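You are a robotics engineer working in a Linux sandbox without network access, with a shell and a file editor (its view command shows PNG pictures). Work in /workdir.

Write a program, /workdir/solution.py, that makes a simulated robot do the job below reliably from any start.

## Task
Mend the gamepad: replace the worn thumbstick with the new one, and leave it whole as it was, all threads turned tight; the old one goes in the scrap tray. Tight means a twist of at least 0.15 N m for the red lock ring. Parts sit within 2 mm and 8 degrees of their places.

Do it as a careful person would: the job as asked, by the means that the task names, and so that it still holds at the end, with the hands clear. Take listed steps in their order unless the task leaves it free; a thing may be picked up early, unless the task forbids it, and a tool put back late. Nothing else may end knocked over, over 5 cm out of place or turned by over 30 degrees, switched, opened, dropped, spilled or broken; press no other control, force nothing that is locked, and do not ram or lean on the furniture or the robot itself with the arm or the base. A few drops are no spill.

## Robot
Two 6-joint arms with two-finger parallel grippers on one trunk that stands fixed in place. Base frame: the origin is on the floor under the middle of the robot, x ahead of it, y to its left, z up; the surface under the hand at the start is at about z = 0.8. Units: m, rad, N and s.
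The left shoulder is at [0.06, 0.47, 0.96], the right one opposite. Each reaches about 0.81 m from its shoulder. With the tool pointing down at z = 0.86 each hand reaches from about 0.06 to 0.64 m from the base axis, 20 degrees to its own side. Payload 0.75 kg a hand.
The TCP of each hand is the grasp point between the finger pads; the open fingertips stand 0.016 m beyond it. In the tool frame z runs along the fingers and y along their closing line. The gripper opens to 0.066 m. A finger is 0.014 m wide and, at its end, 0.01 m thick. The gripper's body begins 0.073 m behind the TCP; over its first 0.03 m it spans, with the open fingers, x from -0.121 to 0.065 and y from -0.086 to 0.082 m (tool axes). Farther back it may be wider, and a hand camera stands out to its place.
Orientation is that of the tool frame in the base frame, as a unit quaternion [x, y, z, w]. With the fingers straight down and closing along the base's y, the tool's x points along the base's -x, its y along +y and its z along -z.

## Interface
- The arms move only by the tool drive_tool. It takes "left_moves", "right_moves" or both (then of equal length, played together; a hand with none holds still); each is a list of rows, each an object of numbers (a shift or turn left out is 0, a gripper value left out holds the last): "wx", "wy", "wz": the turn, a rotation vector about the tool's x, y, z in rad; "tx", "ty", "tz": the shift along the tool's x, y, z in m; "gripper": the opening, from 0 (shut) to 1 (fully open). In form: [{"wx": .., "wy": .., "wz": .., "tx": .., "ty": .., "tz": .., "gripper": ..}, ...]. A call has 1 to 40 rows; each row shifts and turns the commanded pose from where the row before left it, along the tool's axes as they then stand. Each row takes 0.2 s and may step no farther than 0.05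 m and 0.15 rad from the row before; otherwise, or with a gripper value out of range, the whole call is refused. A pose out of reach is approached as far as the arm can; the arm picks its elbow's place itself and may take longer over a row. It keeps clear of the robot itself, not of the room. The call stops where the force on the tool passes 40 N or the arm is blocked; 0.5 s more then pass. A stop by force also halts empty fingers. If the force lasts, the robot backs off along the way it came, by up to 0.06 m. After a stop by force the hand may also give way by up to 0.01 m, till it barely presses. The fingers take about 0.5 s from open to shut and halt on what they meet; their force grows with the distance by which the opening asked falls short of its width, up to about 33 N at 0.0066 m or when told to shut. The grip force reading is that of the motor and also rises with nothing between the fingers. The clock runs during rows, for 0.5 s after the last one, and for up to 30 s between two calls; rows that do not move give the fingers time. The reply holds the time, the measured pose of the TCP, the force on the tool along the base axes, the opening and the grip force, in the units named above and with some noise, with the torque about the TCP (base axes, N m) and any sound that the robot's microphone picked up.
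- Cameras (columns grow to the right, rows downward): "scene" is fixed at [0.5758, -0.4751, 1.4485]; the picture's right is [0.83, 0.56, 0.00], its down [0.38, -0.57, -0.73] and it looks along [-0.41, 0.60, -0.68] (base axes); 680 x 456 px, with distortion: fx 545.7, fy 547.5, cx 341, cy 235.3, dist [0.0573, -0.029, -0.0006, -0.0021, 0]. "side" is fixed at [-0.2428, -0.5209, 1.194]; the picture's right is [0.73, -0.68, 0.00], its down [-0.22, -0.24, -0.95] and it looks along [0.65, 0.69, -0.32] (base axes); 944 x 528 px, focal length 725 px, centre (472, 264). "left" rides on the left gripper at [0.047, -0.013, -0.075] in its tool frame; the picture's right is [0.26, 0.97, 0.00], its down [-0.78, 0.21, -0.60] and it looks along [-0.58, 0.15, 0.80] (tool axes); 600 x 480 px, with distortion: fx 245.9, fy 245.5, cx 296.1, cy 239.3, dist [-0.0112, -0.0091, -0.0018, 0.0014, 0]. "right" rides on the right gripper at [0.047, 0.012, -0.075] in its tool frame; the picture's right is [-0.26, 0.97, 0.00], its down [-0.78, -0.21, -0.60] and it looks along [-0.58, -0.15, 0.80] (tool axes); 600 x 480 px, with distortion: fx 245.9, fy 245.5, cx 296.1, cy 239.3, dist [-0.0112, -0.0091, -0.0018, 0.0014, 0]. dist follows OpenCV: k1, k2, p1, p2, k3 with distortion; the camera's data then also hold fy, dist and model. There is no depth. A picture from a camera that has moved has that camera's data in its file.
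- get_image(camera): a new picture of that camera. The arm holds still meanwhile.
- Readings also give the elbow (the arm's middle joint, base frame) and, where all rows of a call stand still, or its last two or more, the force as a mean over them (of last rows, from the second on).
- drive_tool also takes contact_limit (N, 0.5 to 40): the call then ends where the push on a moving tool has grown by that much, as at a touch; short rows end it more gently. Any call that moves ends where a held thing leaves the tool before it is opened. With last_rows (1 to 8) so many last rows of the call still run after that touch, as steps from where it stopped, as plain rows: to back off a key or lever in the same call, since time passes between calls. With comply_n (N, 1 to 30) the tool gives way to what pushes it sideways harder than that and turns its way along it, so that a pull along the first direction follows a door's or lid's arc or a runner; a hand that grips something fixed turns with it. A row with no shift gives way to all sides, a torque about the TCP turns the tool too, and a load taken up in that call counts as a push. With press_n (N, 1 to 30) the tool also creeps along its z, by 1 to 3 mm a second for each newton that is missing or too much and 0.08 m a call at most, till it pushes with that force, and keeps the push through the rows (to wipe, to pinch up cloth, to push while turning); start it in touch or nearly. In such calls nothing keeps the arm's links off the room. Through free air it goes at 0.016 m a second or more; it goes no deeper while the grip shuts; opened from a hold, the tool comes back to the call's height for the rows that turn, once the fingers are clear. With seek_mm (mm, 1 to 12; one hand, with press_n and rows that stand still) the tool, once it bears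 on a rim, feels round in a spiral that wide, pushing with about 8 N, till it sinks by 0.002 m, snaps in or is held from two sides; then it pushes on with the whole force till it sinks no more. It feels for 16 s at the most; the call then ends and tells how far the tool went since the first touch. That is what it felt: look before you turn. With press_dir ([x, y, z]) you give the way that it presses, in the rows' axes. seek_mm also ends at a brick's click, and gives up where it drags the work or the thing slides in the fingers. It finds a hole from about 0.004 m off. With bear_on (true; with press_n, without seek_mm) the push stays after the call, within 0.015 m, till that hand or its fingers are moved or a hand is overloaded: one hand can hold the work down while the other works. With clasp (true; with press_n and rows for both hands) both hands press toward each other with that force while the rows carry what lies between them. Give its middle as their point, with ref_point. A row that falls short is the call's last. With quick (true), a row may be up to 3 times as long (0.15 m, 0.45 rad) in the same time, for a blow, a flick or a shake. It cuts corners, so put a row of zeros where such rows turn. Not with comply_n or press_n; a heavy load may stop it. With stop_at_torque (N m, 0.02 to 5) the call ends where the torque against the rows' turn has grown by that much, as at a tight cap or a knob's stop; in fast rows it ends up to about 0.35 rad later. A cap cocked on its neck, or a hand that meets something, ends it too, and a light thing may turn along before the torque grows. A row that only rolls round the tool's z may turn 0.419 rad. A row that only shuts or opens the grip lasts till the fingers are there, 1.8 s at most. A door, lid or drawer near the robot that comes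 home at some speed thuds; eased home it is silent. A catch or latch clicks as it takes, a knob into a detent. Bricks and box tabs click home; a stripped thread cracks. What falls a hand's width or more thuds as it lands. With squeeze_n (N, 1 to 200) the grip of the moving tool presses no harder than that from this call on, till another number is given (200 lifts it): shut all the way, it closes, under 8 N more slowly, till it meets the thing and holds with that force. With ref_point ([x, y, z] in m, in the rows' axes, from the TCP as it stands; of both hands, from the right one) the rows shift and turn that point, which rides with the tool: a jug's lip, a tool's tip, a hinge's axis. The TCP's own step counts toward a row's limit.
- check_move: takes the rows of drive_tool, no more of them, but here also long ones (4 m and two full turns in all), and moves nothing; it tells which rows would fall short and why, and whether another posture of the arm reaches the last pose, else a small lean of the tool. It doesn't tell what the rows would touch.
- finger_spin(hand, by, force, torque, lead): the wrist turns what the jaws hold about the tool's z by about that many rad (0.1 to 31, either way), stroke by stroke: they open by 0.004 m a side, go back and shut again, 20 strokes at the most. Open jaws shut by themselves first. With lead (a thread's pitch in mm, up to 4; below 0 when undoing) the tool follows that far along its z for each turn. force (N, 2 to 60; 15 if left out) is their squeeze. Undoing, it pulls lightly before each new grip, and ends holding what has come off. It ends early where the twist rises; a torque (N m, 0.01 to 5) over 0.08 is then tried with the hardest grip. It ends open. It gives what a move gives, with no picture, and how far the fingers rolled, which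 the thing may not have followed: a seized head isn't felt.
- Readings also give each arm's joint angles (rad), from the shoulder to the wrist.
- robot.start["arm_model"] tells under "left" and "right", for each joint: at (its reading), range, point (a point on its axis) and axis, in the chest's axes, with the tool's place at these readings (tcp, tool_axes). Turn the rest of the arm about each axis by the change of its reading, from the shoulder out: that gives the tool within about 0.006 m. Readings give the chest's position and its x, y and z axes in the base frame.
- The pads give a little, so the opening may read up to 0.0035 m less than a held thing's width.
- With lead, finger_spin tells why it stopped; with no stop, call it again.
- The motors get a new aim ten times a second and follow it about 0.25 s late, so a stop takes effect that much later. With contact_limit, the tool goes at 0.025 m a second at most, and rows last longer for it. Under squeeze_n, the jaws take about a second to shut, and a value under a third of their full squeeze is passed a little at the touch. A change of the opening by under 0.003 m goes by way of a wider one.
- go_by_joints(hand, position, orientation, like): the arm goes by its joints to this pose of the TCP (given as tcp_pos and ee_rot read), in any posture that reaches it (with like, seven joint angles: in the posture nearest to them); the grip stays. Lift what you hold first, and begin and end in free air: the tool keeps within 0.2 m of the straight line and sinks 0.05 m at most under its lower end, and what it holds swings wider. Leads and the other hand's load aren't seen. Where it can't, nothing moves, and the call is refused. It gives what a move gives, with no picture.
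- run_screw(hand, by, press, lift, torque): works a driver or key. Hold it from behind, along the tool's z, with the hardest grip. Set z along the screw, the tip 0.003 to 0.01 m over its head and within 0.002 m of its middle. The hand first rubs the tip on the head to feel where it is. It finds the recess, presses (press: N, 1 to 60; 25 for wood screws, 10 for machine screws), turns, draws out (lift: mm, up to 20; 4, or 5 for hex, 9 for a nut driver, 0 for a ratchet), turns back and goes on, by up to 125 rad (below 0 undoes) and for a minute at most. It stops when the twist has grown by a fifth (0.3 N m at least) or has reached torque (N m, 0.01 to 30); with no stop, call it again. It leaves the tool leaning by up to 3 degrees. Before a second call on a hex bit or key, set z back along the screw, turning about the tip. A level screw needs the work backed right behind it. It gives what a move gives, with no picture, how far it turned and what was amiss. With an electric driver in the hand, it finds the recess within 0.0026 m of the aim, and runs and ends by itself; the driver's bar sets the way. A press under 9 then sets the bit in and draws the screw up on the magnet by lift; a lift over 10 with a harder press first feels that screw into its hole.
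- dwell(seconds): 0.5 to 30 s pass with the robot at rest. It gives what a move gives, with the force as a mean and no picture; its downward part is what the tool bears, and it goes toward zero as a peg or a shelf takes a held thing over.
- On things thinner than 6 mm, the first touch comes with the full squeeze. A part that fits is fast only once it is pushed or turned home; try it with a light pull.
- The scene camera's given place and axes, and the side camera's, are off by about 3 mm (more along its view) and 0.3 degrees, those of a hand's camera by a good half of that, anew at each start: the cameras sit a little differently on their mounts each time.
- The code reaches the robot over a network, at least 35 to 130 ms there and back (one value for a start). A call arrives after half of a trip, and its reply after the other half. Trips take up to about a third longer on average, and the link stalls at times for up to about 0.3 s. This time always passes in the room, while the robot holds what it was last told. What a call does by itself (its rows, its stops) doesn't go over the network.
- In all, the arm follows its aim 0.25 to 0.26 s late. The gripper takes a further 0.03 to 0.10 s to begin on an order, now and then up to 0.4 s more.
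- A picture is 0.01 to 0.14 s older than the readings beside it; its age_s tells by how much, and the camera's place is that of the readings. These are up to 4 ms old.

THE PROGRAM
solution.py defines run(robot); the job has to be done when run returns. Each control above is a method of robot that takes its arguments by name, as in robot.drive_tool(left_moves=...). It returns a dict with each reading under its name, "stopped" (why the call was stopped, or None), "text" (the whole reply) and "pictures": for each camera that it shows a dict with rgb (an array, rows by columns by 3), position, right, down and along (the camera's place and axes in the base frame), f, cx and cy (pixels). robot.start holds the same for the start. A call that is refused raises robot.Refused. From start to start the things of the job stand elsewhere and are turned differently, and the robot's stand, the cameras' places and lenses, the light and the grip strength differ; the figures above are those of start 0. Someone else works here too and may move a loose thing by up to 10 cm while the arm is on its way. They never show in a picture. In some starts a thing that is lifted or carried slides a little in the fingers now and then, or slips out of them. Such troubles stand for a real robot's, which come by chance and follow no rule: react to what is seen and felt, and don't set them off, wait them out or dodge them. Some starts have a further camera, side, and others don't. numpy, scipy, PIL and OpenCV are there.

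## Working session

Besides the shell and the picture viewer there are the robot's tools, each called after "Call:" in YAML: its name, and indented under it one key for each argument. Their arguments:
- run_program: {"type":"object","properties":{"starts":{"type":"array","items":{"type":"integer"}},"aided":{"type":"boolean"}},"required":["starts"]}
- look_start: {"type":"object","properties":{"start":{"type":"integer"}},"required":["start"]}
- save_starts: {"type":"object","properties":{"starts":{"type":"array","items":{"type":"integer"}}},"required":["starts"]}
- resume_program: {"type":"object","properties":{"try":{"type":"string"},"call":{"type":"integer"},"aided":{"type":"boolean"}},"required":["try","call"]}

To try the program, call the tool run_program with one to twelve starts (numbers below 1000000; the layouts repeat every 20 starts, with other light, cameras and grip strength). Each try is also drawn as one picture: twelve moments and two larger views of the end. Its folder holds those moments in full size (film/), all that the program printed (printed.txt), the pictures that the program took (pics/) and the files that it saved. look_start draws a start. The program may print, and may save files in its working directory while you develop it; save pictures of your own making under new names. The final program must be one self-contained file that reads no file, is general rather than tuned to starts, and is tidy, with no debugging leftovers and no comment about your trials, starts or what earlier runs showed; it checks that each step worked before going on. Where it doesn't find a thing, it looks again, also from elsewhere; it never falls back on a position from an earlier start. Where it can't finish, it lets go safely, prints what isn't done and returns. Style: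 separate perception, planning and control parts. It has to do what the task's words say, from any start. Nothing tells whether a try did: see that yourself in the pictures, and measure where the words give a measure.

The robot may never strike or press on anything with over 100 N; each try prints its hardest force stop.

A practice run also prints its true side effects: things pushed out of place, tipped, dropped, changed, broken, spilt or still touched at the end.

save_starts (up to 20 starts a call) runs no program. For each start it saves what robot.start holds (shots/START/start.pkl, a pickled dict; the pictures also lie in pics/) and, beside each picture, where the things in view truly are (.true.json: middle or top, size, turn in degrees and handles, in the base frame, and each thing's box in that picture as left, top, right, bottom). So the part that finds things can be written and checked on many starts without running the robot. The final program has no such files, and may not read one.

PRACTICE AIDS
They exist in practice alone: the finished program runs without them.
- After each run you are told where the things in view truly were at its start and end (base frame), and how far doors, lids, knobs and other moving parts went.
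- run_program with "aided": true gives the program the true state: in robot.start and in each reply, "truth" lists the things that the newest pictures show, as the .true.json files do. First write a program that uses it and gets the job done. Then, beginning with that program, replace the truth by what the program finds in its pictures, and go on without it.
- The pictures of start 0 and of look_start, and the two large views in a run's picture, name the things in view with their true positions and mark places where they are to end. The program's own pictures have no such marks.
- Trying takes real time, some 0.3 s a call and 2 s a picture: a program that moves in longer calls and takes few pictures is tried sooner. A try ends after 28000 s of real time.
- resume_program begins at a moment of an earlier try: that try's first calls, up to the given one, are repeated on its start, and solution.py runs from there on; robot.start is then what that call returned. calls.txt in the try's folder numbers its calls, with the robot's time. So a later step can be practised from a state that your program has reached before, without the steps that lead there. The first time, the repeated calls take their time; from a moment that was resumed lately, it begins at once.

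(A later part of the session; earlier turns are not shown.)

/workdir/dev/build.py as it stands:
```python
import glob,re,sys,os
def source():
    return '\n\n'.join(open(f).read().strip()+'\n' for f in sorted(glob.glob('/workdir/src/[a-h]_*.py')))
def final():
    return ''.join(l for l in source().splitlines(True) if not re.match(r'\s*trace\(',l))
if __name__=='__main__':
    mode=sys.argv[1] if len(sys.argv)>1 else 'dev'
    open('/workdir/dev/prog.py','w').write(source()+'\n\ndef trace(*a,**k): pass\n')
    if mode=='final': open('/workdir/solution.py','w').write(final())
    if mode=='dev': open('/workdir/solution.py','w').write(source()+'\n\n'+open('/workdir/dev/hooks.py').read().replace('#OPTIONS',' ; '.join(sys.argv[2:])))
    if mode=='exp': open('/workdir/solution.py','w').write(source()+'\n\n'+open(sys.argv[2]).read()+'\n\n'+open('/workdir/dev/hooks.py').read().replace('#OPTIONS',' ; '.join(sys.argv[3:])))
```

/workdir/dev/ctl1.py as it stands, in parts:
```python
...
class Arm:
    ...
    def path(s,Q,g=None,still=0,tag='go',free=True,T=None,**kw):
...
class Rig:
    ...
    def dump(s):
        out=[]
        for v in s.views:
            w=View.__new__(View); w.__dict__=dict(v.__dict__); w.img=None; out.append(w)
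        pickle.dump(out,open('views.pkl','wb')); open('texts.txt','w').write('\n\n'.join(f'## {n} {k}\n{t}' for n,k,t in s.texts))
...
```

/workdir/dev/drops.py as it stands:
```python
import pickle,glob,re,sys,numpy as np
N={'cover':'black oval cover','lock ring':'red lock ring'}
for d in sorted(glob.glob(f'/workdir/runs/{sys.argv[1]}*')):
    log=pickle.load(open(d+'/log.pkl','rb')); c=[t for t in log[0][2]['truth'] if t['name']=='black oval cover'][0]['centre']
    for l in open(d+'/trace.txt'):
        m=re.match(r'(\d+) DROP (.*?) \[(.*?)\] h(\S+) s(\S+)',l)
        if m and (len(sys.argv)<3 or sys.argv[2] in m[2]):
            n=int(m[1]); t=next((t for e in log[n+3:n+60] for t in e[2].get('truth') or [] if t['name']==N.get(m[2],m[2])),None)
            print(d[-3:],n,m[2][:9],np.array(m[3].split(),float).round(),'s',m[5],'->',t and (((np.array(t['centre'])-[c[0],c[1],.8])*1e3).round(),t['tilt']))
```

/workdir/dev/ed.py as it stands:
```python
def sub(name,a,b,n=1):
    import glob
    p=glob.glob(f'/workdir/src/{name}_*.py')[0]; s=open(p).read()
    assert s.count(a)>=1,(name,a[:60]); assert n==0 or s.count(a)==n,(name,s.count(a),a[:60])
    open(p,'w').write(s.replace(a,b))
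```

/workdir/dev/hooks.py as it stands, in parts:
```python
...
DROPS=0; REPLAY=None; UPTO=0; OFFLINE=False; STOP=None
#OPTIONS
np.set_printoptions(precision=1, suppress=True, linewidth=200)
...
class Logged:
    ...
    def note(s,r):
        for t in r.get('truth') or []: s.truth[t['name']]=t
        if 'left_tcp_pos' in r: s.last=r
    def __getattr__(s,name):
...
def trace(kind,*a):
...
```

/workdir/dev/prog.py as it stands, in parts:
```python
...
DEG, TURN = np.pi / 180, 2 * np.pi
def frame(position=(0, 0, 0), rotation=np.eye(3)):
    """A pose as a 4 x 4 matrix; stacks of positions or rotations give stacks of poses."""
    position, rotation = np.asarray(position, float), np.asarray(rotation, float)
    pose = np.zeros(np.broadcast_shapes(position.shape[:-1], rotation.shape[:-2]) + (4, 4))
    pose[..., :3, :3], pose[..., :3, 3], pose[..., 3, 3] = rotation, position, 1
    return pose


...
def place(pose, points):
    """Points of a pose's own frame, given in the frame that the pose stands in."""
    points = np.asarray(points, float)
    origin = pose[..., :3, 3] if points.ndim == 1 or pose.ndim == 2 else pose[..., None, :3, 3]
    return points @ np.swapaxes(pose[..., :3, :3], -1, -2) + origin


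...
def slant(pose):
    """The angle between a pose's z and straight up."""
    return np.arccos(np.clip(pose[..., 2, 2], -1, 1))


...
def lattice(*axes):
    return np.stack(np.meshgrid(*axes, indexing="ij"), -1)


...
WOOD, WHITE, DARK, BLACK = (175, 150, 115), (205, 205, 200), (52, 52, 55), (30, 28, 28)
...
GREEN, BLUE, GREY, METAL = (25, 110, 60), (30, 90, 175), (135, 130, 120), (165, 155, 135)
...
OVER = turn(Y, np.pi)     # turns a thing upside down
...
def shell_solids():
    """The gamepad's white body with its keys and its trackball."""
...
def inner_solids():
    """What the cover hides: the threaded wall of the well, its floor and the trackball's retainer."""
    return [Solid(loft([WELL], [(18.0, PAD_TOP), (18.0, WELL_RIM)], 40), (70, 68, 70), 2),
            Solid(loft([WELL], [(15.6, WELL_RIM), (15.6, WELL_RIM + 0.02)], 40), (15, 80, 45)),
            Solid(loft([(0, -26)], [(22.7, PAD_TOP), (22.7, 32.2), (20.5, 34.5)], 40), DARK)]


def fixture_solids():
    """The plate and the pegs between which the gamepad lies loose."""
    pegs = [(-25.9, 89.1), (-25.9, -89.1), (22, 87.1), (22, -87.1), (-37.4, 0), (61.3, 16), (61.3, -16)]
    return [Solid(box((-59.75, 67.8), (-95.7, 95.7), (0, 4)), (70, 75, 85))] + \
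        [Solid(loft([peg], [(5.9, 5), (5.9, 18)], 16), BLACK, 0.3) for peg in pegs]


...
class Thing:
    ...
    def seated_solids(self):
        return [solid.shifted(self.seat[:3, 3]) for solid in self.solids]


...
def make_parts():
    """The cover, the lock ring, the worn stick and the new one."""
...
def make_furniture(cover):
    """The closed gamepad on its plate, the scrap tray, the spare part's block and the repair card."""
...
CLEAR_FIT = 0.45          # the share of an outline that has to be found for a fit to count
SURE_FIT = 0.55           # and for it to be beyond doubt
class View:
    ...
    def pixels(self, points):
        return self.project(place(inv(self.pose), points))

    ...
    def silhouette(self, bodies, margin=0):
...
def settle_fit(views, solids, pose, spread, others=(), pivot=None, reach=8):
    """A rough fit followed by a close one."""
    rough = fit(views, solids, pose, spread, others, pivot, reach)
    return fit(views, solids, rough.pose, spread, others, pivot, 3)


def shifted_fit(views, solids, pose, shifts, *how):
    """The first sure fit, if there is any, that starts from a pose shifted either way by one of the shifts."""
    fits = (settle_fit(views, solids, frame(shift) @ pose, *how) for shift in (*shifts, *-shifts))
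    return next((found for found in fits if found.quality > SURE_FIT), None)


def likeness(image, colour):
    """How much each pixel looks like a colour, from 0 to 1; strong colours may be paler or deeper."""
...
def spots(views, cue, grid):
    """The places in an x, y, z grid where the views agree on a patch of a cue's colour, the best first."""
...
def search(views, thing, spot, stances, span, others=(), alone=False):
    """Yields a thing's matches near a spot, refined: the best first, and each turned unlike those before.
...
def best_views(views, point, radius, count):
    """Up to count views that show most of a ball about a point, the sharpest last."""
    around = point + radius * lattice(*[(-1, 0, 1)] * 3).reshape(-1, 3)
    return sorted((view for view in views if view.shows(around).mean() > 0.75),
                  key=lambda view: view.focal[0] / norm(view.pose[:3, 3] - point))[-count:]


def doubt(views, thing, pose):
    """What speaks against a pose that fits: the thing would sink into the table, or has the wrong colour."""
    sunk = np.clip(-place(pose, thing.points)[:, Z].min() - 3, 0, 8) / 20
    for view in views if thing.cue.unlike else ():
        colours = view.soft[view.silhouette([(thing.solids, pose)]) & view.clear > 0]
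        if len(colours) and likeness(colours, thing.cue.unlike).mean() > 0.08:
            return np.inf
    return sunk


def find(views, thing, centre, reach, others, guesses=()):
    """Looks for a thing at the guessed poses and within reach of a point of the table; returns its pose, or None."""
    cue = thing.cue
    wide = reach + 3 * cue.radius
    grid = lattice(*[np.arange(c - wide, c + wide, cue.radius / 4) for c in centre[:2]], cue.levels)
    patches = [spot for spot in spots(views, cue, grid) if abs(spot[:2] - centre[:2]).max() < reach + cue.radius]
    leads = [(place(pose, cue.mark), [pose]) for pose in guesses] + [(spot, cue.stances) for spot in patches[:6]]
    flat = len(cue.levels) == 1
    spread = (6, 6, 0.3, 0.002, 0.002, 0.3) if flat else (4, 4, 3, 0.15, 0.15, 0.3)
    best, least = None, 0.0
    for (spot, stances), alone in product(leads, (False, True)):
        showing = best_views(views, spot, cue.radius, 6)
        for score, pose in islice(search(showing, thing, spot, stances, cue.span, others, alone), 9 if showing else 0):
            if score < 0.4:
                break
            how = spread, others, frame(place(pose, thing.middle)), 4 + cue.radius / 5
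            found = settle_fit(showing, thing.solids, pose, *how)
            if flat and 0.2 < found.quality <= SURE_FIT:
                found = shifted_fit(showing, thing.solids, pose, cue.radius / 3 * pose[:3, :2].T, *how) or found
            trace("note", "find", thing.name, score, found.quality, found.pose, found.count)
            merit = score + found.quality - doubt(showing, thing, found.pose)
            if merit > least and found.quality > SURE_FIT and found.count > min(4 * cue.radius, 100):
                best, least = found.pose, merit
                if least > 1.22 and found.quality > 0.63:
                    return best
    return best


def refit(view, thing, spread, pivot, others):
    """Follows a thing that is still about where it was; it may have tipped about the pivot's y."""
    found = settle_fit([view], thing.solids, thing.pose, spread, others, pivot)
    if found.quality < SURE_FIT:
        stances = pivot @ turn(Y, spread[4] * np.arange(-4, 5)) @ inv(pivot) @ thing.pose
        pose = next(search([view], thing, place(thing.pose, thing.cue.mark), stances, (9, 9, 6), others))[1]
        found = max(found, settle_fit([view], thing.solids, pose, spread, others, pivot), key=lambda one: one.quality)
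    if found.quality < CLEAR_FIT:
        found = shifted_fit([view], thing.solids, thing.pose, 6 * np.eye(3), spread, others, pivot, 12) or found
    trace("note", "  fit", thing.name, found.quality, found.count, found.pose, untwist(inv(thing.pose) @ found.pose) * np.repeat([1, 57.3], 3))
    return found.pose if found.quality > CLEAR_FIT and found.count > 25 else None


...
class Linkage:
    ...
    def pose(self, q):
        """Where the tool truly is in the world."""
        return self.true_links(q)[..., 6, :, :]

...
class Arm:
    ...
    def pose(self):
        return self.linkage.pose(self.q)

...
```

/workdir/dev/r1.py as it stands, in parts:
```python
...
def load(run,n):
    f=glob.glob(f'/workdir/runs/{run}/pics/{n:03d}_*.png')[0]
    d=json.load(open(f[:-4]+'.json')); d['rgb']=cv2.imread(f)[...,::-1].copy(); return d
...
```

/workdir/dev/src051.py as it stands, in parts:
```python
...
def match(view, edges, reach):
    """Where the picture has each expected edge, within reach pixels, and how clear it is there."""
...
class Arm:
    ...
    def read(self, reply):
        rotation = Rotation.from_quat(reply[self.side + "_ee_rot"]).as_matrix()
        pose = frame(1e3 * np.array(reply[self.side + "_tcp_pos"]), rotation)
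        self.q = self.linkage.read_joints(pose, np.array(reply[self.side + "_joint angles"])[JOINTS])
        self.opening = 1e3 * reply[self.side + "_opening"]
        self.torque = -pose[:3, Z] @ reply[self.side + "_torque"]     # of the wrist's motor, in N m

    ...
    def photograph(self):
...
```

```bash
cd /workdir; grep -v "^[0-9]*    [lr] \|pic " /tmp/o302.txt | awk '$1>=195 && $1<=260' | cut -c1-160 | head -60; grep -n DIFFERS /tmp/o302.txt; python dev/drops.py 052 2>&1 | grep -i "ring" | cut -c1-200 | head -20
```

```text
201   fit lock ring 0.67 177 [-0.4 26.9 55.5] h-118.1 s3.0 [-0.  -0.2  0.4 -0.7  0.2 -0.5]
201   fit gamepad 0.96 340 [0.1 0.4 0.1] h0.1 s0.1 [-0.1 -0.1 -0.1  0.2  0.  -0. ]
201 drawn 24.02 pad lifted -0.23
203   fit lock ring 0.63 181 [-0.3 27.1 74. ] h-117.2 s3.0 [-0.2 -0.4  0.5  0.1 -0.1  0.5]
204 DROP lock ring [-6.4 80.5 69.6] h-84.1 s1.6
206 TROUBLE injected: the held thing left the tool
216 find lock ring 0.41 0.14 [-1.5 93.7 31.3] h-92.2 s11.4 344
216 find lock ring 0.84 0.71 [ -3.3 116.2  -4.2] h-6.4 s7.5 313
216 ===== scrap_worn_stick
216 plan worn thumbstick right 2.33 19.50 [-0.  25.4 60.8] h-89.9 s150.0
216 hold left [-27.   73.9  43.1] h-154.8 s132.0
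218   fit gamepad 0.91 473 [ 0.3  0.8 -0.4] h0.3 s0.3 [ 0.2  0.4 -0.5  0.3  0.   0.2]
233   fit gamepad 0.80 466 [-0.4  0.4 -0.7] h-0.1 s0.2 [-0.7 -0.4 -0.3 -0.5  0.  -0.5]
236   fit gamepad 0.78 495 [-0.3  0.2 -0.5] h-0.2 s0.3 [ 0.1 -0.2  0.3 -0.1 -0.  -0.1]
248 TRUTH worn thumbstick [-1. 26. 36.] -1.00 0
250   fit worn thumbstick 0.50 21 [ 2.  30.4 12.4] h0.4 s3.8 [ 2.1  4.7 -6.2 -3.1 -0.3  0.3]
250   fit gamepad 0.55 438 [-0.5 -0.5  0.9] h-0.4 s2.3 [-0.2 -0.8  1.4 -2.   0.6 -0.2]
250 drawn 2.71 pad lifted 1.41
251 HEARD pop
252   fit worn thumbstick 0.47 61 [ 1.3 28.5 20.1] h-1.3 s5.4 [ 0.6 -0.8 -3.7 -6.1 -0.5  0.3]
252   fit gamepad 0.59 447 [0.5 0.5 0.5] h0.2 s1.9 [ 1.1  1.1 -0.4  0.4 -0.1  0.6]
252 drawn 4.50 pad lifted 0.99
254   fit worn thumbstick 0.72 118 [-2.6 42.  53.5] h-2.1 s3.4 [-1.1 -4.9  2.5 -1.8  1.9 -0.7]
254   fit gamepad 0.71 305 [ 1.3  1.3 -0.6] h0.4 s0.5 [ 0.7  0.8 -1.1  1.8 -1.   0.1]
254 drawn 38.13 pad lifted -0.12
258   fit worn thumbstick 0.72 116 [-2.3 44.  58.1] h-2.5 s2.6 [ 0.1  0.1 -0.1 -0.  -0.4 -0.4]
259 DROP worn thumbstick [ 12.1 -11.2  53.4] h2.8 s6.9
301 194 lock ring [65. 83. 60.] s 1.0 -> (array([75., 93.,  7.]), 8)
302 204 lock ring [-6. 80. 70.] s 1.6 -> (array([ -3., 116.,   7.]), 173)
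302 685 lock ring [-19. 128.  48.] s 14.3 -> (array([-20., 128.,   4.]), 180)
303 202 lock ring [ 7. 73. 65.] s 0.9 -> (array([ 33., 101.,  14.]), 29)
304 335 lock ring [ 49. 236.  63.] s 1.0 -> (array([ 47., 236.,   4.]), 0)
305 234 lock ring [23. 52. 80.] s 1.9 -> (array([23., 52., 40.]), 4)
306 193 lock ring [-10.  73.  64.] s 1.4 -> (array([-10.,  73.,  35.]), 0)
307 288 lock ring [ 7. 87. 67.] s 1.2 -> (array([ 15., 165.,   4.]), 180)
308 225 lock ring [-25. 147.  61.] s 0.7 -> (array([-24., 146.,   4.]), 0)
308 608 lock ring [-2. 27. 69.] s 0.5 -> (array([-14.,  22.,  48.]), 40)
309 192 lock ring [43. 68. 76.] s 2.4 -> (array([ 70., 102.,   7.]), 171)
309 418 lock ring [10. 34. 75.] s 2.5 -> (array([44., 81., 24.]), 45)
310 200 lock ring [61.  3. 62.] s 2.8 -> (array([127.,  11.,   4.]), 180)
311 208 lock ring [36. 30. 71.] s 0.9 -> (array([38., 29., 38.]), 9)
311 501 lock ring [80. 31. 58.] s 1.4 -> (array([102.,  54.,   4.]), 180)
312 195 lock ring [  8. 101.  64.] s 1.1 -> (array([-48., 120.,   4.]), 180)
```

```bash
cd /workdir; sed -n 1,85p src/b_shapes.py; cat dev/r3.py; python dev/pics.py 052_start302 a 212 214 216 >/dev/null 2>&1; cat dev/pics.py
```

```text
# ======================================================================================
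# Shapes of the things
# ======================================================================================

WOOD, WHITE, DARK, BLACK = (175, 150, 115), (205, 205, 200), (52, 52, 55), (30, 28, 28)
RED, ORANGE, PINK = (190, 35, 30), (215, 90, 45), (220, 145, 150)
GREEN, BLUE, GREY, METAL = (25, 110, 60), (30, 90, 175), (135, 130, 120), (165, 155, 135)
SHADE = (115, 110, 98)
UNKNOWN = (np.nan,) * 3

PAD_TOP = 31.1            # the shell, on which the cover sits
WELL = (0.0, 26.0)        # the axis of the thumbstick's well
WELL_RIM = 35.85
HANDLES = [(-27, 61, PAD_TOP), (-27, -61, PAD_TOP)]       # bare shell beside the cover
WAIST = [(-18, 1, PAD_TOP)]                               # bare shell under the cover
STICK_SEAT, RING_SEAT = 16.0, 31.4
STICK_HEIGHT, RING_HEIGHT, COVER_HEIGHT = 40.0, 8.2, 10.9
RING_RADIUS, COVER_RADIUS, CAP_RADIUS = 22.3, 25.84, 9.42
STICK_WIDTH, RIM_WIDTH = 19.5, 14.0       # between the fingers; a rim is that round a hole of the ring or the cover
SHEET = 2.0               # the top plates of the ring and the cover
BLOCK_HEIGHT, TRAY_HEIGHT, TRAY_FLOOR = 12.0, 22.0, 4.0
OVER = turn(Y, np.pi)     # turns a thing upside down


def tone(rgb):
    """Brightness and two colour differences that change little with the shading."""
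    rgb = np.asarray(rgb, np.float32)
    mean = rgb.mean(-1)
    gain = 170 / (mean + 40)
    return np.stack([1.7 * mean, gain * (rgb[..., 0] - rgb[..., 1]), gain * (rgb[..., 1] - rgb[..., 2])], -1)


def loft(centres, profile, count=32):
    """Circles of (radius, height) about (x, y) centres; a third number widens a centre's circles."""
    angles = circle(count) + np.pi / count
    rays = np.c_[np.cos(angles), np.sin(angles)] / np.cos(np.pi / count) ** (2 / 3)
    return np.vstack([np.c_[centre[:2] + rays * (radius + sum(centre[2:])), np.full(count, height)]
                      for radius, height in profile for centre in centres])


def box(xs, ys, zs):
    return lattice(xs, ys, zs).reshape(-1, 3).astype(float)


class Solid:
    """A convex piece of a thing. Its weight is how far its outline is trusted in a picture."""

    def __init__(self, points, colour, weight=1.0, holes=()):
        self.points, self.rgb, self.colour, self.weight, self.holes = points, colour, tone(colour), weight, holes
        self.faces = np.unique(ConvexHull(points).equations.round(5), axis=0)
        self.sheet = points[:, 2].max() - np.array([0, SHEET])
        self.loops = [(points, 1)] + [(loft([(x, y)], [(radius, z)], 48), -1)
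                                      for x, y, radius in holes for z in self.sheet]

    def shifted(self, offset):
        holes = [(x + offset[0], y + offset[1], radius) for x, y, radius in self.holes]
        return Solid(self.points + offset, self.rgb, self.weight, holes)

    def depth(self, eye, rays):
        """How far along each ray the solid is met; infinite for a miss."""
        gap, speed = -(self.faces[:, :3] @ eye + self.faces[:, 3]), rays @ self.faces[:, :3].T
        with np.errstate(divide="ignore", invalid="ignore"):
            enter = np.where(speed < 0, gap / speed, 0).max(1)
            met = enter < np.where(speed > 0, gap / speed, np.inf).min(1)
            for x, y, radius in self.holes:
                off = [norm(eye[:2] + rays[:, :2] * (z - eye[2]) / rays[:, 2:] - (x, y), axis=1) for z in self.sheet]
                met &= np.maximum(*off) > radius
        return np.where(met, enter, np.inf)


def shell_solids():
    """The gamepad's white body with its keys and its trackball."""
    def half(centres, radius):
        edge = [(radius - 5.71 * (1 - np.cos(a)), PAD_TOP - 5.71 * (1 - np.sin(a))) for a in circle(16)[:5]]
        return [Solid(loft(centres, [(radius, 18.82)] + edge, 36), WHITE, 0.5),
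                Solid(loft(centres, [(radius - 4, 5), (radius - 0.2, 10), (radius - 0.2, 18.82)], 24), DARK, 0)]

    solids = half(list(product((1.46, 22.36), (-48.05, 48.05))), 32.44)
    for side in (1, -1):
        solids += half([(-29.84, 62.9 * side), (0, 53.66 * side, 7.7)], 19.81)
        solids.append(Solid(box((38.73, 43.15), (8.74 * side, 17.2 * side), (PAD_TOP, 31.76)), DARK))
    for a, b in ((11.22, 3.53), (3.53, 11.22)):
        solids.append(Solid(box((30.95 - a, 30.95 + a), (56.93 - b, 56.93 + b), (PAD_TOP, 33.15)), DARK))
    for angle, colour in zip(-circle(4), ((95, 45, 140), (190, 115, 70), (115, 125, 135), (190, 175, 130))):
        centre = (30.94 + 9.97 * np.cos(angle), -56.86 + 9.97 * np.sin(angle))
import pickle,time,numpy as np
import prog as P
from prog import *
allv=pickle.load(open('v296.pkl','rb'))
cover,ring,worn,new=make_parts(); pad,tray,block,card=make_furniture(cover)
pad.solids=shell_solids()+inner_solids()+ring.seated_solids()+new.seated_solids()
others=[(fixture_solids(),np.eye(4)),(pad.solids,np.eye(4))]
d=lambda x:None if x is None else (x[:3,3].round(0).tolist(),round(np.degrees(heading(x))),round(np.degrees(slant(x))))
for views in (allv[:3],allv[3:],allv):
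    t=time.time(); print(d(find(views,cover,np.array([-19,140,0.]),140,others)),time.time()-t)
import cv2,numpy as np,glob,sys,pickle
# pics.py run out call1 call2 ... : tiles the pictures of these calls (or the next one taken)
run,out,*ns=sys.argv[1:]
log=pickle.load(open(glob.glob(f'/workdir/runs/{run}')[0]+'/log.pkl','rb'))
def get(n):
    n=int(n)
    while log[n][0]!='get_image': n+=1
    p=list(log[n][2]['pictures'].values())[0]
    return cv2.putText((255*(cv2.resize(cv2.imdecode(p['rgb'],1)[...,::-1],(600,480))/255.)**0.75).astype(np.uint8).copy(),str(n),(5,25),0,0.9,(0,0,255),2)
ims=[get(n) for n in ns]
c=2 if len(ims) in(2,4) else min(3,len(ims))
while len(ims)%c: ims.append(ims[0]*0)
cv2.imwrite(f'/workdir/pics/{out}.png',np.vstack([np.hstack(ims[i:i+c]) for i in range(0,len(ims),c)]))
```

View /workdir/pics/a.png

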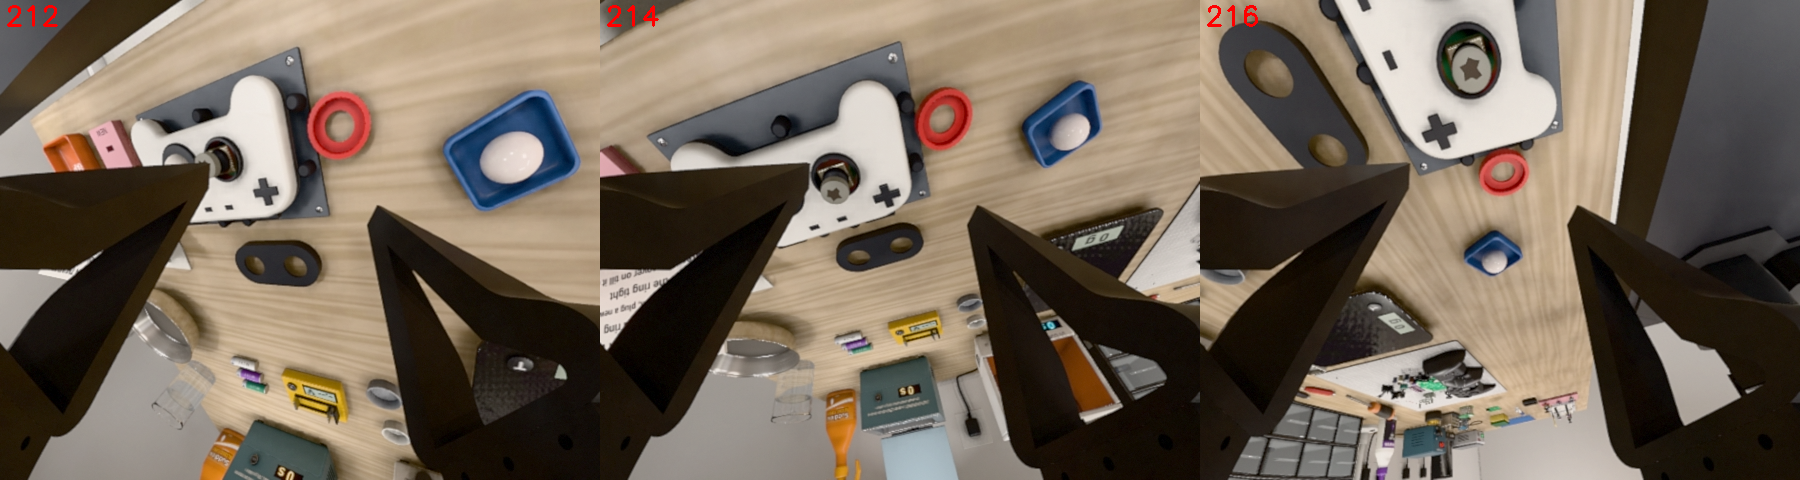

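```bash
cd /workdir; cat dev/drops.py; cat dev/ed.py
```

```text
import pickle,glob,re,sys,numpy as np
N={'cover':'black oval cover','lock ring':'red lock ring'}
for d in sorted(glob.glob(f'/workdir/runs/{sys.argv[1]}*')):
    log=pickle.load(open(d+'/log.pkl','rb')); c=[t for t in log[0][2]['truth'] if t['name']=='black oval cover'][0]['centre']
    for l in open(d+'/trace.txt'):
        m=re.match(r'(\d+) DROP (.*?) \[(.*?)\] h(\S+) s(\S+)',l)
        if m and (len(sys.argv)<3 or sys.argv[2] in m[2]):
            n=int(m[1]); t=next((t for e in log[n+3:n+60] for t in e[2].get('truth') or [] if t['name']==N.get(m[2],m[2])),None)
            print(d[-3:],n,m[2][:9],np.array(m[3].split(),float).round(),'s',m[5],'->',t and (((np.array(t['centre'])-[c[0],c[1],.8])*1e3).round(),t['tilt']))
def sub(name,a,b,n=1):
    import glob
    p=glob.glob(f'/workdir/src/{name}_*.py')[0]; s=open(p).read()
    assert s.count(a)>=1,(name,a[:60]); assert n==0 or s.count(a)==n,(name,s.count(a),a[:60])
    open(p,'w').write(s.replace(a,b))
```

```bash
cd /workdir/dev; cat > capfind.py <<'EOF'
# capfind.py run : pickles the views of each search after a forced drop, with the truth
import sys,pickle,re,io,contextlib,numpy as np
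run=sys.argv[1]
src=open('src051.py').read()+'\n\n'+open('hooks.py').read().replace('#OPTIONS',f"REPLAY='{run}'; UPTO=9999; OFFLINE=True; STOP='remove_cover'")
import types; M=types.ModuleType('prog'); sys.modules['prog']=M; exec(src,M.__dict__)
with contextlib.redirect_stdout(io.StringIO()): M.run(None)
J,L=M._J,M._L; log=L.old; b=J.bench
N={'cover':'black oval cover','lock ring':'red lock ring'}
c=[t for t in log[0][2]['truth'] if t['name']=='black oval cover'][0]['centre']
lines=open(f'/workdir/runs/{run}/trace.txt').read().splitlines(); out=[]; stage=None
for i,l in enumerate(lines):
    m=re.match(r'\d+ ===== (\S+)',l)
    if m: stage=m[1]
    m=re.match(r'(\d+) DROP (.*?) \[(.*?)\] h(\S+) s(\S+)',l)
    if not m: continue
    n=int(m[1]); t=next((t for e in log[n+3:n+60] for t in e[2].get('truth') or [] if t['name']==N.get(m[2],m[2])),None)
    pics=[]
    for l2 in lines[i:]:
        m2=re.match(r'(\d+)\s+pic (\w+)',l2)
        if m2: pics.append((int(m2[1]),m2[2]))
        if re.match(r'\d+ (plan|=====|  fit (?!scrap))',l2) and pics or len(pics)>=15: break
    views=[]
    for k,side in pics:
        last=next(log[j][2] for j in range(k,0,-1) if 'left_tcp_pos' in log[j][2])
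        for a in J.rig.arms: a.read(last)
        L.n=k-1
        with contextlib.redirect_stdout(io.StringIO()): v=getattr(J.rig,side).photograph()
        views.append(v)
    out.append(dict(run=run,n=n,stage=stage,name=m[2],at=np.array(m[3].split(),float),truth=t and ((np.array(t['centre'])-[c[0],c[1],.8])*1e3,t['tilt']),views=views,
        poses={x.name:(x.pose,x.lost) for x in (b.card,b.tray,b.new,b.block)}))
pickle.dump(out,open(f'/tmp/find_{run}.pkl','wb')); print(run,[(o['name'][:5],len(o['views'])) for o in out])
EOF
time (for s in 301 302 303 304 305 306 307 308 309 310 311 312; do echo 052_start$s; done | OMP_NUM_THREADS=1 xargs -P2 -n1 python capfind.py); ls -la /tmp/find_* | head -3; df -h /tmp | tail -1
```

```text
052_start301 [('cover', 3), ('lock ', 3), ('worn ', 5)]
052_start302 [('cover', 3), ('lock ', 3), ('worn ', 15), ('new t', 3), ('lock ', 3)]
052_start303 [('cover', 3), ('lock ', 3), ('worn ', 5)]
052_start304 [('cover', 3), ('lock ', 3), ('worn ', 1), ('new t', 15)]
052_start305 [('cover', 3), ('lock ', 3), ('worn ', 5), ('new t', 15)]
052_start306 [('cover', 3), ('lock ', 3), ('worn ', 15)]
052_start307 [('cover', 3), ('lock ', 3), ('worn ', 15)]
052_start309 [('cover', 3), ('lock ', 3), ('worn ', 1), ('new t', 3), ('lock ', 3), ('cover', 3)]
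052_start308 [('cover', 3), ('lock ', 3), ('worn ', 15), ('new t', 11), ('lock ', 3), ('cover', 4)]
052_start310 [('cover', 3), ('lock ', 3), ('worn ', 1), ('new t', 15)]
052_start312 [('cover', 3), ('lock ', 3), ('worn ', 15)]
052_start311 [('cover', 3), ('lock ', 3), ('worn ', 13), ('new t', 3), ('lock ', 3)]
-rw-r--r-- 1 agent agent  91891861 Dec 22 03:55 /tmp/find_052_start301.pkl
-rw-r--r-- 1 agent agent 225538893 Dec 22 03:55 /tmp/find_052_start302.pkl
-rw-r--r-- 1 agent agent  91891041 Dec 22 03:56 /tmp/find_052_start303.pkl
/dev/vda        252G   16G   67G  19% /
real	2m1.453s
user	3m18.184s
sys	0m7.646s
```

```bash
cd /workdir/dev; python - <<'EOF'
from ed import sub
sub('c','''                found = shifted_fit(showing, thing.solids, pose, cue.radius / 3 * pose[:3, :2].T, *how) or found
''','''                found = shifted_fit(showing, thing.solids, pose, cue.radius / 3 * pose[:3, :2].T, *how) or found
            if thing.hollow and found.quality > CLEAR_FIT:      # its holes look much the same from either side
                turned_over = found.pose @ frame(cue.mark) @ OVER @ frame(-cue.mark)
                found = max(found, settle_fit(showing, thing.solids, turned_over, *how), key=lambda one: one.quality)
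''')
sub('b','''        self.seat = None if seat is None else frame(seat)
''','''        self.hollow = bool(solids[0].holes)                                         # a shell that is open underneath
        self.seat = None if seat is None else frame(seat)
''')
sub('g','''        return thing in (self.bench.cover, self.ring) and slant(''','''        return thing.hollow and slant(''')
EOF
python build.py lib; cat > evfind.py <<'EOF'
import pickle,time,sys,numpy as np
import prog as P
from prog import *
np.set_printoptions(precision=0,suppress=True)
which=sys.argv[1].split(',')
for o in pickle.load(open(f'/tmp/find_052_start{sys.argv[2]}.pkl','rb')):
    if not any(w in o['name'] for w in which) or len(o['views'])<3: continue
    cover,ring,worn,new=make_parts(); pad,tray,block,card=make_furniture(cover)
    T={t.name:t for t in (cover,ring,worn,new,tray,block,card)}
    on={'remove_cover':[worn,ring],'remove_ring':[worn],'scrap_worn_stick':[],'plug_in_new_stick':[],'screw_ring_tight':[new],'press_cover_on':[new,ring]}[o['stage']]
    pad.solids=shell_solids()+inner_solids()+[s for p in on for s in p.seated_solids()]
    others=[(fixture_solids(),np.eye(4)),(pad.solids,np.eye(4))]+[(T[k].solids,p) for k,(p,lost) in o['poses'].items() if not lost and k!=o['name'] and not (k==new.name and new in on)]
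    th=T[o['name']]; V=o['views']
    if th is worn: V=V[2:]
    if len(V)<3: continue
    t=time.time(); x=find(V[:3],th,o['at']*(1,1,0),140,others); st=1
    if x is None and len(V)>=11: x=find(V[:11],th,np.zeros(3),330,others); st=2
    print(o['run'][-3:],o['n'],o['name'][:5],'truth',o['truth'],'found',None if x is None else (place(x,th.middle),round(slant(x)/DEG)),st,f'{time.time()-t:.0f}s',flush=True)
EOF
time (for s in 301 302 303 304 305 306 307 308 309 310 311 312; do echo $s; done | OMP_NUM_THREADS=1 xargs -P2 -n1 python evfind.py cover,ring | sort)
```

```text
301 194 lock  truth (array([75., 93.,  7.]), 8) found (array([75., 94.,  5.]), 10) 1 2s
301 71 cover truth (array([121.,  23.,   6.]), 0) found (array([120.,  25.,   5.]), 0) 1 52s
302 204 lock  truth (array([ -3., 116.,   7.]), 173) found (array([ -4., 117.,   5.]), 173) 1 2s
302 685 lock  truth (array([-20., 128.,   4.]), 180) found (array([-20., 129.,   3.]), 179) 1 2s
302 77 cover truth (array([118.,  26.,   6.]), 0) found (array([118.,  27.,   5.]), 0) 1 6s
303 202 lock  truth (array([ 33., 101.,  14.]), 29) found (array([ 33., 100.,  16.]), 31) 1 2s
303 85 cover truth (array([135.,  46.,   6.]), 0) found (array([134.,  46.,   5.]), 0) 1 6s
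304 168 cover truth (array([ 1.,  6., 50.]), 12) found (array([ 1.,  6., 50.]), 11) 1 6s
304 335 lock  truth (array([ 47., 236.,   4.]), 0) found (array([ 46., 237.,   2.]), 2) 1 2s
305 234 lock  truth (array([23., 52., 40.]), 4) found (array([23., 52., 39.]), 3) 1 3s
305 79 cover truth (array([ 8., -8., 47.]), 15) found (array([ 7., -8., 46.]), 14) 1 15s
306 193 lock  truth (array([-10.,  73.,  35.]), 0) found (array([-11.,  73.,  33.]), 1) 1 1s
306 73 cover truth (array([113., 105.,   6.]), 0) found (array([112., 106.,   5.]), 0) 1 6s
307 288 lock  truth (array([ 15., 165.,   4.]), 180) found (array([ 16., 165.,   4.]), 177) 1 1s
307 79 cover truth (array([121.,  -7.,   6.]), 180) found (array([121.,  -6.,   5.]), 179) 1 6s
308 225 lock  truth (array([-24., 146.,   4.]), 0) found (array([-25., 146.,   3.]), 3) 1 2s
308 608 lock  truth (array([-14.,  22.,  48.]), 40) found (array([-14.,  23.,  47.]), 38) 1 7s
308 72 cover truth (array([76., 14., 21.]), 39) found (array([76., 15., 19.]), 38) 1 5s
308 795 cover truth (array([ 0.,  1., 38.]), 0) found (array([-0.,  1., 37.]), 180) 1 16s
309 192 lock  truth (array([ 70., 102.,   7.]), 171) found (array([ 71., 103.,   8.]), 171) 1 2s
309 418 lock  truth (array([44., 81., 24.]), 45) found (array([44., 81., 23.]), 45) 1 1s
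309 622 cover truth (array([105.,  26.,   6.]), 0) found (array([105.,  26.,   5.]), 0) 1 6s
309 75 cover truth (array([120.,  90.,   6.]), 0) found (array([120.,  90.,   6.]), 0) 1 6s
310 200 lock  truth (array([127.,  11.,   4.]), 180) found (array([127.,  12.,   3.]), 178) 1 2s
310 74 cover truth (array([  4., 138.,   6.]), 0) found (array([  4., 138.,   6.]), 0) 1 6s
311 208 lock  truth (array([38., 29., 38.]), 9) found (array([38., 30., 37.]), 10) 1 1s
311 501 lock  truth (array([102.,  54.,   4.]), 180) found (array([101.,  55.,   2.]), 179) 1 1s
311 81 cover truth (array([-28., 180.,   6.]), 0) found (array([-29., 180.,   6.]), 0) 1 6s
312 195 lock  truth (array([-48., 120.,   4.]), 180) found (array([-48., 119.,   5.]), 177) 1 2s
312 77 cover truth (array([110.,  17.,   6.]), 0) found (array([110.,  17.,   5.]), 0) 1 35s
real	2m3.059s
user	3m17.165s
sys	0m16.548s
```

```bash
cd /workdir/dev; cat > /tmp/ev2.py <<'EOF'
import sys; sys.path.insert(0,'/workdir/dev')
import prog as P, numpy as np
_sf=P.settle_fit
def sf(views,solids,pose,*a,**k):
    r=_sf(views,solids,pose,*a,**k)
    if r.quality>0.45: print('     fit',round(P.slant(pose)/P.DEG),'->',round(P.slant(r.pose)/P.DEG),r.pose[:3,3].round(1),round(r.quality,2),r.count)
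    return r
P.settle_fit=sf
exec(open('/workdir/dev/evfind.py').read())
EOF
(OMP_NUM_THREADS=1 python /tmp/ev2.py cover 308 > /tmp/a.txt; OMP_NUM_THREADS=1 python /tmp/ev2.py cover 307 >> /tmp/a.txt;  OMP_NUM_THREADS=1 python /tmp/ev2.py cover 304 >> /tmp/a.txt) & for s in 302 307 309 310 311 312 306 305; do OMP_NUM_THREADS=1 python /tmp/ev2.py ring $s; done; wait; cat /tmp/a.txt
```

```text
     fit 0 -> 8 [ -3. 116.  -4.] 0.69 313
     fit 172 -> 173 [ -4. 118.   9.] 0.89 340
302 204 lock  truth (array([ -3., 116.,   7.]), 173) found (array([ -4., 117.,   5.]), 173) 1 2s
     fit 180 -> 179 [-20. 129.   7.] 0.83 346
     fit 1 -> 2 [-20. 129.  -8.] 0.61 342
302 685 lock  truth (array([-20., 128.,   4.]), 180) found (array([-20., 129.,   3.]), 179) 1 2s
     fit 180 -> 177 [ 16. 165.   8.] 0.85 338
     fit 3 -> 2 [ 16. 165.  -4.] 0.71 338
307 288 lock  truth (array([ 15., 165.,   4.]), 180) found (array([ 16., 165.,   4.]), 177) 1 2s
     fit 180 -> 171 [ 71. 103.  12.] 0.78 300
     fit 9 -> 8 [ 70. 102.  -3.] 0.6 279
309 192 lock  truth (array([ 70., 102.,   7.]), 171) found (array([ 71., 103.,   8.]), 171) 1 2s
     fit 55 -> 45 [43. 78. 20.] 0.64 242
309 418 lock  truth (array([44., 81., 24.]), 45) found (array([44., 81., 23.]), 45) 1 1s
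     fit 180 -> 178 [128.  12.   7.] 0.96 294
     fit 2 -> 16 [128.  13.  -5.] 0.59 301
310 200 lock  truth (array([127.,  11.,   4.]), 180) found (array([127.,  12.,   3.]), 178) 1 2s
     fit 55 -> 10 [37. 30. 33.] 0.78 338
     fit 170 -> 170 [39. 30. 42.] 0.61 338
311 208 lock  truth (array([38., 29., 38.]), 9) found (array([38., 30., 37.]), 10) 1 1s
     fit 180 -> 179 [101.  56.   6.] 1.0 313
     fit 1 -> 14 [102.  56.  -4.] 0.75 318
311 501 lock  truth (array([102.,  54.,   4.]), 180) found (array([101.,  55.,   2.]), 179) 1 2s
     fit 0 -> 19 [-47. 120.  -1.] 0.61 351
     fit 161 -> 177 [-49. 119.   9.] 0.74 383
312 195 lock  truth (array([-48., 120.,   4.]), 180) found (array([-48., 119.,   5.]), 177) 1 2s
     fit 145 -> 177 [-11.  73.  38.] 0.55 365
     fit 3 -> 1 [-11.  73.  29.] 0.81 352
306 193 lock  truth (array([-10.,  73.,  35.]), 0) found (array([-11.,  73.,  33.]), 1) 1 1s
     fit 0 -> 3 [23. 51. 35.] 0.67 370
     fit 177 -> 177 [23. 52. 44.] 0.5 367
305 234 lock  truth (array([23., 52., 40.]), 4) found (array([23., 52., 39.]), 3) 1 3s
     fit 30 -> 38 [73. 15. 15.] 0.66 474
308 72 cover truth (array([76., 14., 21.]), 39) found (array([76., 15., 19.]), 38) 1 5s
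     fit 30 -> 16 [-2.  1. 33.] 0.5 640
     fit 164 -> 168 [ 1.  1. 44.] 0.63 444
     fit 150 -> 180 [-0.  1. 42.] 0.87 436
     fit 0 -> 0 [-0.  1. 31.] 0.58 744
308 795 cover truth (array([ 0.,  1., 38.]), 0) found (array([-0.,  1., 37.]), 180) 1 16s
     fit 180 -> 179 [121.  -6.  10.] 0.99 606
     fit 1 -> 18 [124.  -6.  -5.] 0.56 621
307 79 cover truth (array([121.,  -7.,   6.]), 180) found (array([121.,  -6.,   5.]), 179) 1 6s
     fit 25 -> 11 [ 0.  7. 45.] 0.83 645
     fit 169 -> 157 [-1.  5. 56.] 0.55 544
304 168 cover truth (array([ 1.,  6., 50.]), 12) found (array([ 1.,  6., 50.]), 11) 1 5s
```

```bash
cd /workdir/dev; python - <<'EOF'
from ed import sub
sub('c','''                turned_over = found.pose @ frame(cue.mark) @ OVER @ frame(-cue.mark)
                found = max(found, settle_fit(showing, thing.solids, turned_over, *how), key=lambda one: one.quality)
''','''                turned = settle_fit(showing, thing.solids, found.pose @ frame(cue.mark) @ OVER @ frame(-cue.mark), *how)
                found = max(found, turned, key=lambda one: one.quality * one.count)
''')
EOF
python build.py lib; python lint.py 120
time (for s in 301 302 303 304 305 306 307 308 309 310 311 312; do echo $s; done | OMP_NUM_THREADS=1 xargs -P2 -n1 python evfind.py cover,ring,thumb | sort | cut -c1-140)
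```

```text
2165 lines; over 120: 0 over 130: 0
Still running in the background as job /tmp/bash_jobs.1000/1d8b54b747ba (pid 12900).
```

```bash
cat /tmp/bash_jobs.1000/1d8b54b747ba/stdout | sed 's/array//g; s/[()]//g' | cut -c1-110; cat /tmp/bash_jobs.1000/1d8b54b747ba/stderr
```

```text
2165 lines; over 120: 0 over 130: 0
301 194 lock  truth [75., 93.,  7.], 8 found [75., 94.,  5.], 10 1 2s
301 292 worn  truth [  24., -139.,   10.], 90 found [  24., -140.,    9.], 87 1 24s
301 71 cover truth [121.,  23.,   6.], 0 found [120.,  25.,   5.], 0 1 59s
302 204 lock  truth [ -3., 116.,   7.], 173 found [ -4., 117.,   5.], 173 1 2s
302 259 worn  truth [79.,  4., 17.], 44 found None 2 127s
302 450 new t truth [135., 150.,  10.], 90 found [134., 150.,   9.], 88 1 1s
302 685 lock  truth [-20., 128.,   4.], 180 found [-20., 129.,   3.], 179 1 2s
302 77 cover truth [118.,  26.,   6.], 0 found [118.,  27.,   5.], 0 1 6s
303 202 lock  truth [ 33., 101.,  14.], 29 found [ 33., 100.,  16.], 31 1 2s
303 308 worn  truth [  14., -141.,   10.], 90 found [  12., -141.,   11.], 91 1 1s
303 85 cover truth [135.,  46.,   6.], 0 found [134.,  46.,   5.], 0 1 8s
304 168 cover truth [ 1.,  6., 50.], 12 found [ 1.,  6., 50.], 11 1 8s
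304 335 lock  truth [ 47., 236.,   4.], 0 found [ 46., 237.,   2.], 2 1 2s
304 422 new t truth [-294., -182., -744.], 90 found None 2 33s
305 234 lock  truth [23., 52., 40.], 4 found [23., 52., 39.], 3 1 3s
305 330 worn  truth [159.,  59.,  10.], 90 found [161.,  58.,   8.], 88 1 43s
305 441 new t truth [-194.,  402., -790.], 90 found None 2 40s
305 79 cover truth [ 8., -8., 47.], 15 found [ 7., -8., 46.], 14 1 15s
306 193 lock  truth [-10.,  73.,  35.], 0 found [-11.,  73.,  33.], 1 1 1s
306 300 worn  truth [200., -83.,  10.], 90 found None 2 89s
306 73 cover truth [113., 105.,   6.], 0 found [112., 106.,   5.], 0 1 6s
307 288 lock  truth [ 15., 165.,   4.], 180 found [ 16., 165.,   4.], 177 1 1s
307 408 worn  truth None found None 2 124s
307 79 cover truth [121.,  -7.,   6.], 180 found [121.,  -6.,   5.], 179 1 7s
308 225 lock  truth [-24., 146.,   4.], 0 found [-25., 146.,   3.], 3 1 2s
308 281 worn  truth [228.,  43.,  10.], 90 found None 2 172s
308 448 new t truth [   2., -187.,   10.], 90 found [   2., -187.,    9.], 89 2 30s
308 608 lock  truth [-14.,  22.,  48.], 40 found [-14.,  23.,  47.], 38 1 11s
308 72 cover truth [76., 14., 21.], 39 found [76., 15., 19.], 38 1 6s
308 795 cover truth [ 0.,  1., 38.], 0 found [-0.,  1., 37.], 180 1 24s
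309 192 lock  truth [ 70., 102.,   7.], 171 found [ 71., 103.,   8.], 171 1 3s
309 279 new t truth [21., 10., 44.], 97 found [21., 11., 43.], 93 1 3s
309 418 lock  truth [44., 81., 24.], 45 found [44., 81., 23.], 45 1 2s
309 622 cover truth [105.,  26.,   6.], 0 found [105.,  26.,   5.], 0 1 11s
309 75 cover truth [120.,  90.,   6.], 0 found [120.,  90.,   6.], 0 1 12s
310 200 lock  truth [127.,  11.,   4.], 180 found [127.,  12.,   3.], 178 1 3s
310 321 new t truth [-108.,  -11., -744.], 90 found None 2 59s
310 74 cover truth [  4., 138.,   6.], 0 found [  4., 138.,   6.], 0 1 10s
311 208 lock  truth [38., 29., 38.], 9 found [38., 30., 37.], 10 1 1s
311 310 worn  truth [ 3., 21., 37.], 69 found [ 2., 22., 37.], 70 1 14s
311 416 new t truth [38., 10., 51.], 0 found [38., 10., 50.], 1 1 2s
311 501 lock  truth [102.,  54.,   4.], 180 found [101.,  55.,   2.], 179 1 2s
311 81 cover truth [-28., 180.,   6.], 0 found [-29., 180.,   6.], 0 1 7s
312 195 lock  truth [-48., 120.,   4.], 180 found [-48., 119.,   5.], 177 1 2s
312 329 worn  truth [207., 131.,  10.], 90 found None 2 119s
312 77 cover truth [110.,  17.,   6.], 0 found [110.,  17.,   5.], 0 1 39s

real	10m45.055s
user	18m20.520s
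sys	0m18.570s
```

```bash
cd /workdir/dev; python - <<'EOF'
from ed import sub
s=open('/workdir/src/c_perception.py').read()
a=s.index('def doubt('); b=s.index('def refit(')
new='''def doubt(views, thing, pose):
    """What speaks against a pose that fits: sunk into the table, overturned without a fall, or the wrong colour."""
    lowest = place(pose, thing.points)[:, Z].min()
    if thing.hollow and slant(pose) > np.pi / 2 and lowest > 12:
        return np.inf
    for view in views if thing.cue.unlike else ():
        colours = view.soft[view.silhouette([(thing.solids, pose)]) & view.clear > 0]
        if len(colours) and likeness(colours, thing.cue.unlike).mean() > 0.08:
            return np.inf
    return np.clip(-lowest - 3, 0, 8) / 20


def refine(views, thing, pose, others):
    """Fits a thing that a search has matched. A hollow one looks much the same from either side, so both are tried."""
    cue, flat = thing.cue, len(thing.cue.levels) == 1
    spread = (6, 6, 0.3, 0.002, 0.002, 0.3) if flat else (4, 4, 3, 0.15, 0.15, 0.3)
    how = spread, others, frame(place(pose, thing.middle)), 4 + cue.radius / 5
    found = settle_fit(views, thing.solids, pose, *how)
    if flat and 0.2 < found.quality <= SURE_FIT:
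        return shifted_fit(views, thing.solids, pose, cue.radius / 3 * pose[:3, :2].T, *how) or found
    if thing.hollow and found.quality > CLEAR_FIT:
        turned = settle_fit(views, thing.solids, found.pose @ frame(cue.mark) @ OVER @ frame(-cue.mark), *how)
        return max(found, turned, key=lambda one: one.quality * one.count - 500 * doubt(views, thing, one.pose))
    return found


def find(views, thing, centre, reach, others, guesses=()):
    """Looks for a thing at the guessed poses and within reach of a point of the table; returns its pose, or None."""
    cue = thing.cue
    wide = reach + 3 * cue.radius
    grid = lattice(*[np.arange(c - wide, c + wide, cue.radius / 4) for c in centre[:2]], cue.levels)
    patches = [spot for spot in spots(views, cue, grid) if abs(spot[:2] - centre[:2]).max() < reach + cue.radius]
    leads = [(place(pose, cue.mark), [pose]) for pose in guesses] + [(spot, cue.stances) for spot in patches[:6]]
    best, least = None, 0.0
    for (spot, stances), alone in product(leads, (False, True)):
        showing = best_views(views, spot, cue.radius, 6)
        for score, pose in islice(search(showing, thing, spot, stances, cue.span, others, alone), 9 if showing else 0):
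            if score < 0.4:
                break
            found = refine(showing, thing, pose, others)
            trace("note", "find", thing.name, score, found.quality, found.pose, found.count)
            merit = score + found.quality - doubt(showing, thing, found.pose)
            if merit > least and found.quality > SURE_FIT and found.count > min(4 * cue.radius, 100):
                best, least = found.pose, merit
                if least > 1.22 and found.quality > 0.63:
                    return best
    return best


'''
open('/workdir/src/c_perception.py','w').write(s[:a]+new+s[b:])
EOF
python build.py lib; python lint.py 120
cat > /tmp/rank.py <<'EOF'
import sys; sys.path.insert(0,'/workdir/dev')
import pickle,numpy as np,cv2
from prog import *
np.set_printoptions(precision=0,suppress=True)
tiles=[]
for s in (301,302,303,305,306,308,311,312):
  for o in pickle.load(open(f'/tmp/find_052_start{s}.pkl','rb')):
    if 'worn' not in o['name'] or not o['truth']: continue
    cover,ring,worn,new=make_parts(); V=o['views'][2:13]; T=o['truth'][0]
    res=[]
    for views,centre,reach in ((V[:3],o['at']*(1,1,0),140),(V,np.zeros(3),330)):
      for colour in (BLACK,GREEN):
        cue=worn.cue._replace(colour=colour); wide=reach+30
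        grid=lattice(*[np.arange(c-wide,c+wide,2.5) for c in centre[:2]],cue.levels)
        p=spots(views,cue,grid); d=norm(p[:,:2]-T[:2],axis=1) if len(p) else np.array([99])
        res.append((int(np.argmax(d<15)) if d.min()<15 else None,len(p)))
    b=best_views(V,T,10,6)
    print(s,T,res,'views',len(b))
    for v in b[-2:]:
        c=v.pixels(T); tiles.append(cv2.resize(cv2.getRectSubPix(v.rgb,(70,70),tuple(map(float,c))),(210,210),interpolation=cv2.INTER_CUBIC))
while len(tiles)%8: tiles.append(tiles[0]*0)
cv2.imwrite('/workdir/pics/a.png',np.vstack([np.hstack(tiles[i:i+8]) for i in range(0,len(tiles),8)])[...,::-1])
EOF
OMP_NUM_THREADS=1 python evfind.py cover 308 & OMP_NUM_THREADS=1 python /tmp/rank.py; wait
```

```text
2173 lines; over 120: 0 over 130: 0
308 72 cover truth (array([76., 14., 21.]), 39) found (array([76., 15., 19.]), 38) 1 5s
301 [  24. -139.   10.] [(3, 35), (0, 2), (11, 135), (0, 10)] views 3
302 [79.  4. 17.] [(15, 49), (None, 1), (40, 183), (None, 10)] views 6
303 [  14. -141.   10.] [(1, 32), (0, 1), (2, 97), (0, 18)] views 3
305 [159.  59.  10.] [(4, 61), (1, 3), (10, 134), (1, 8)] views 1
306 [200. -83.  10.] [(None, 58), (None, 5), (1, 197), (7, 12)] views 5
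308 [228.  43.  10.] [(None, 46), (None, 1), (21, 176), (None, 9)] views 1
311 [ 3. 21. 37.] [(2, 45), (None, 1), (1, 220), (None, 2)] views 6
312 [207. 131.  10.] [(None, 54), (None, 1), (11, 196), (None, 15)] views 3
308 795 cover truth (array([ 0.,  1., 38.]), 0) found (array([-0.,  1., 37.]), 0) 1 80s
```

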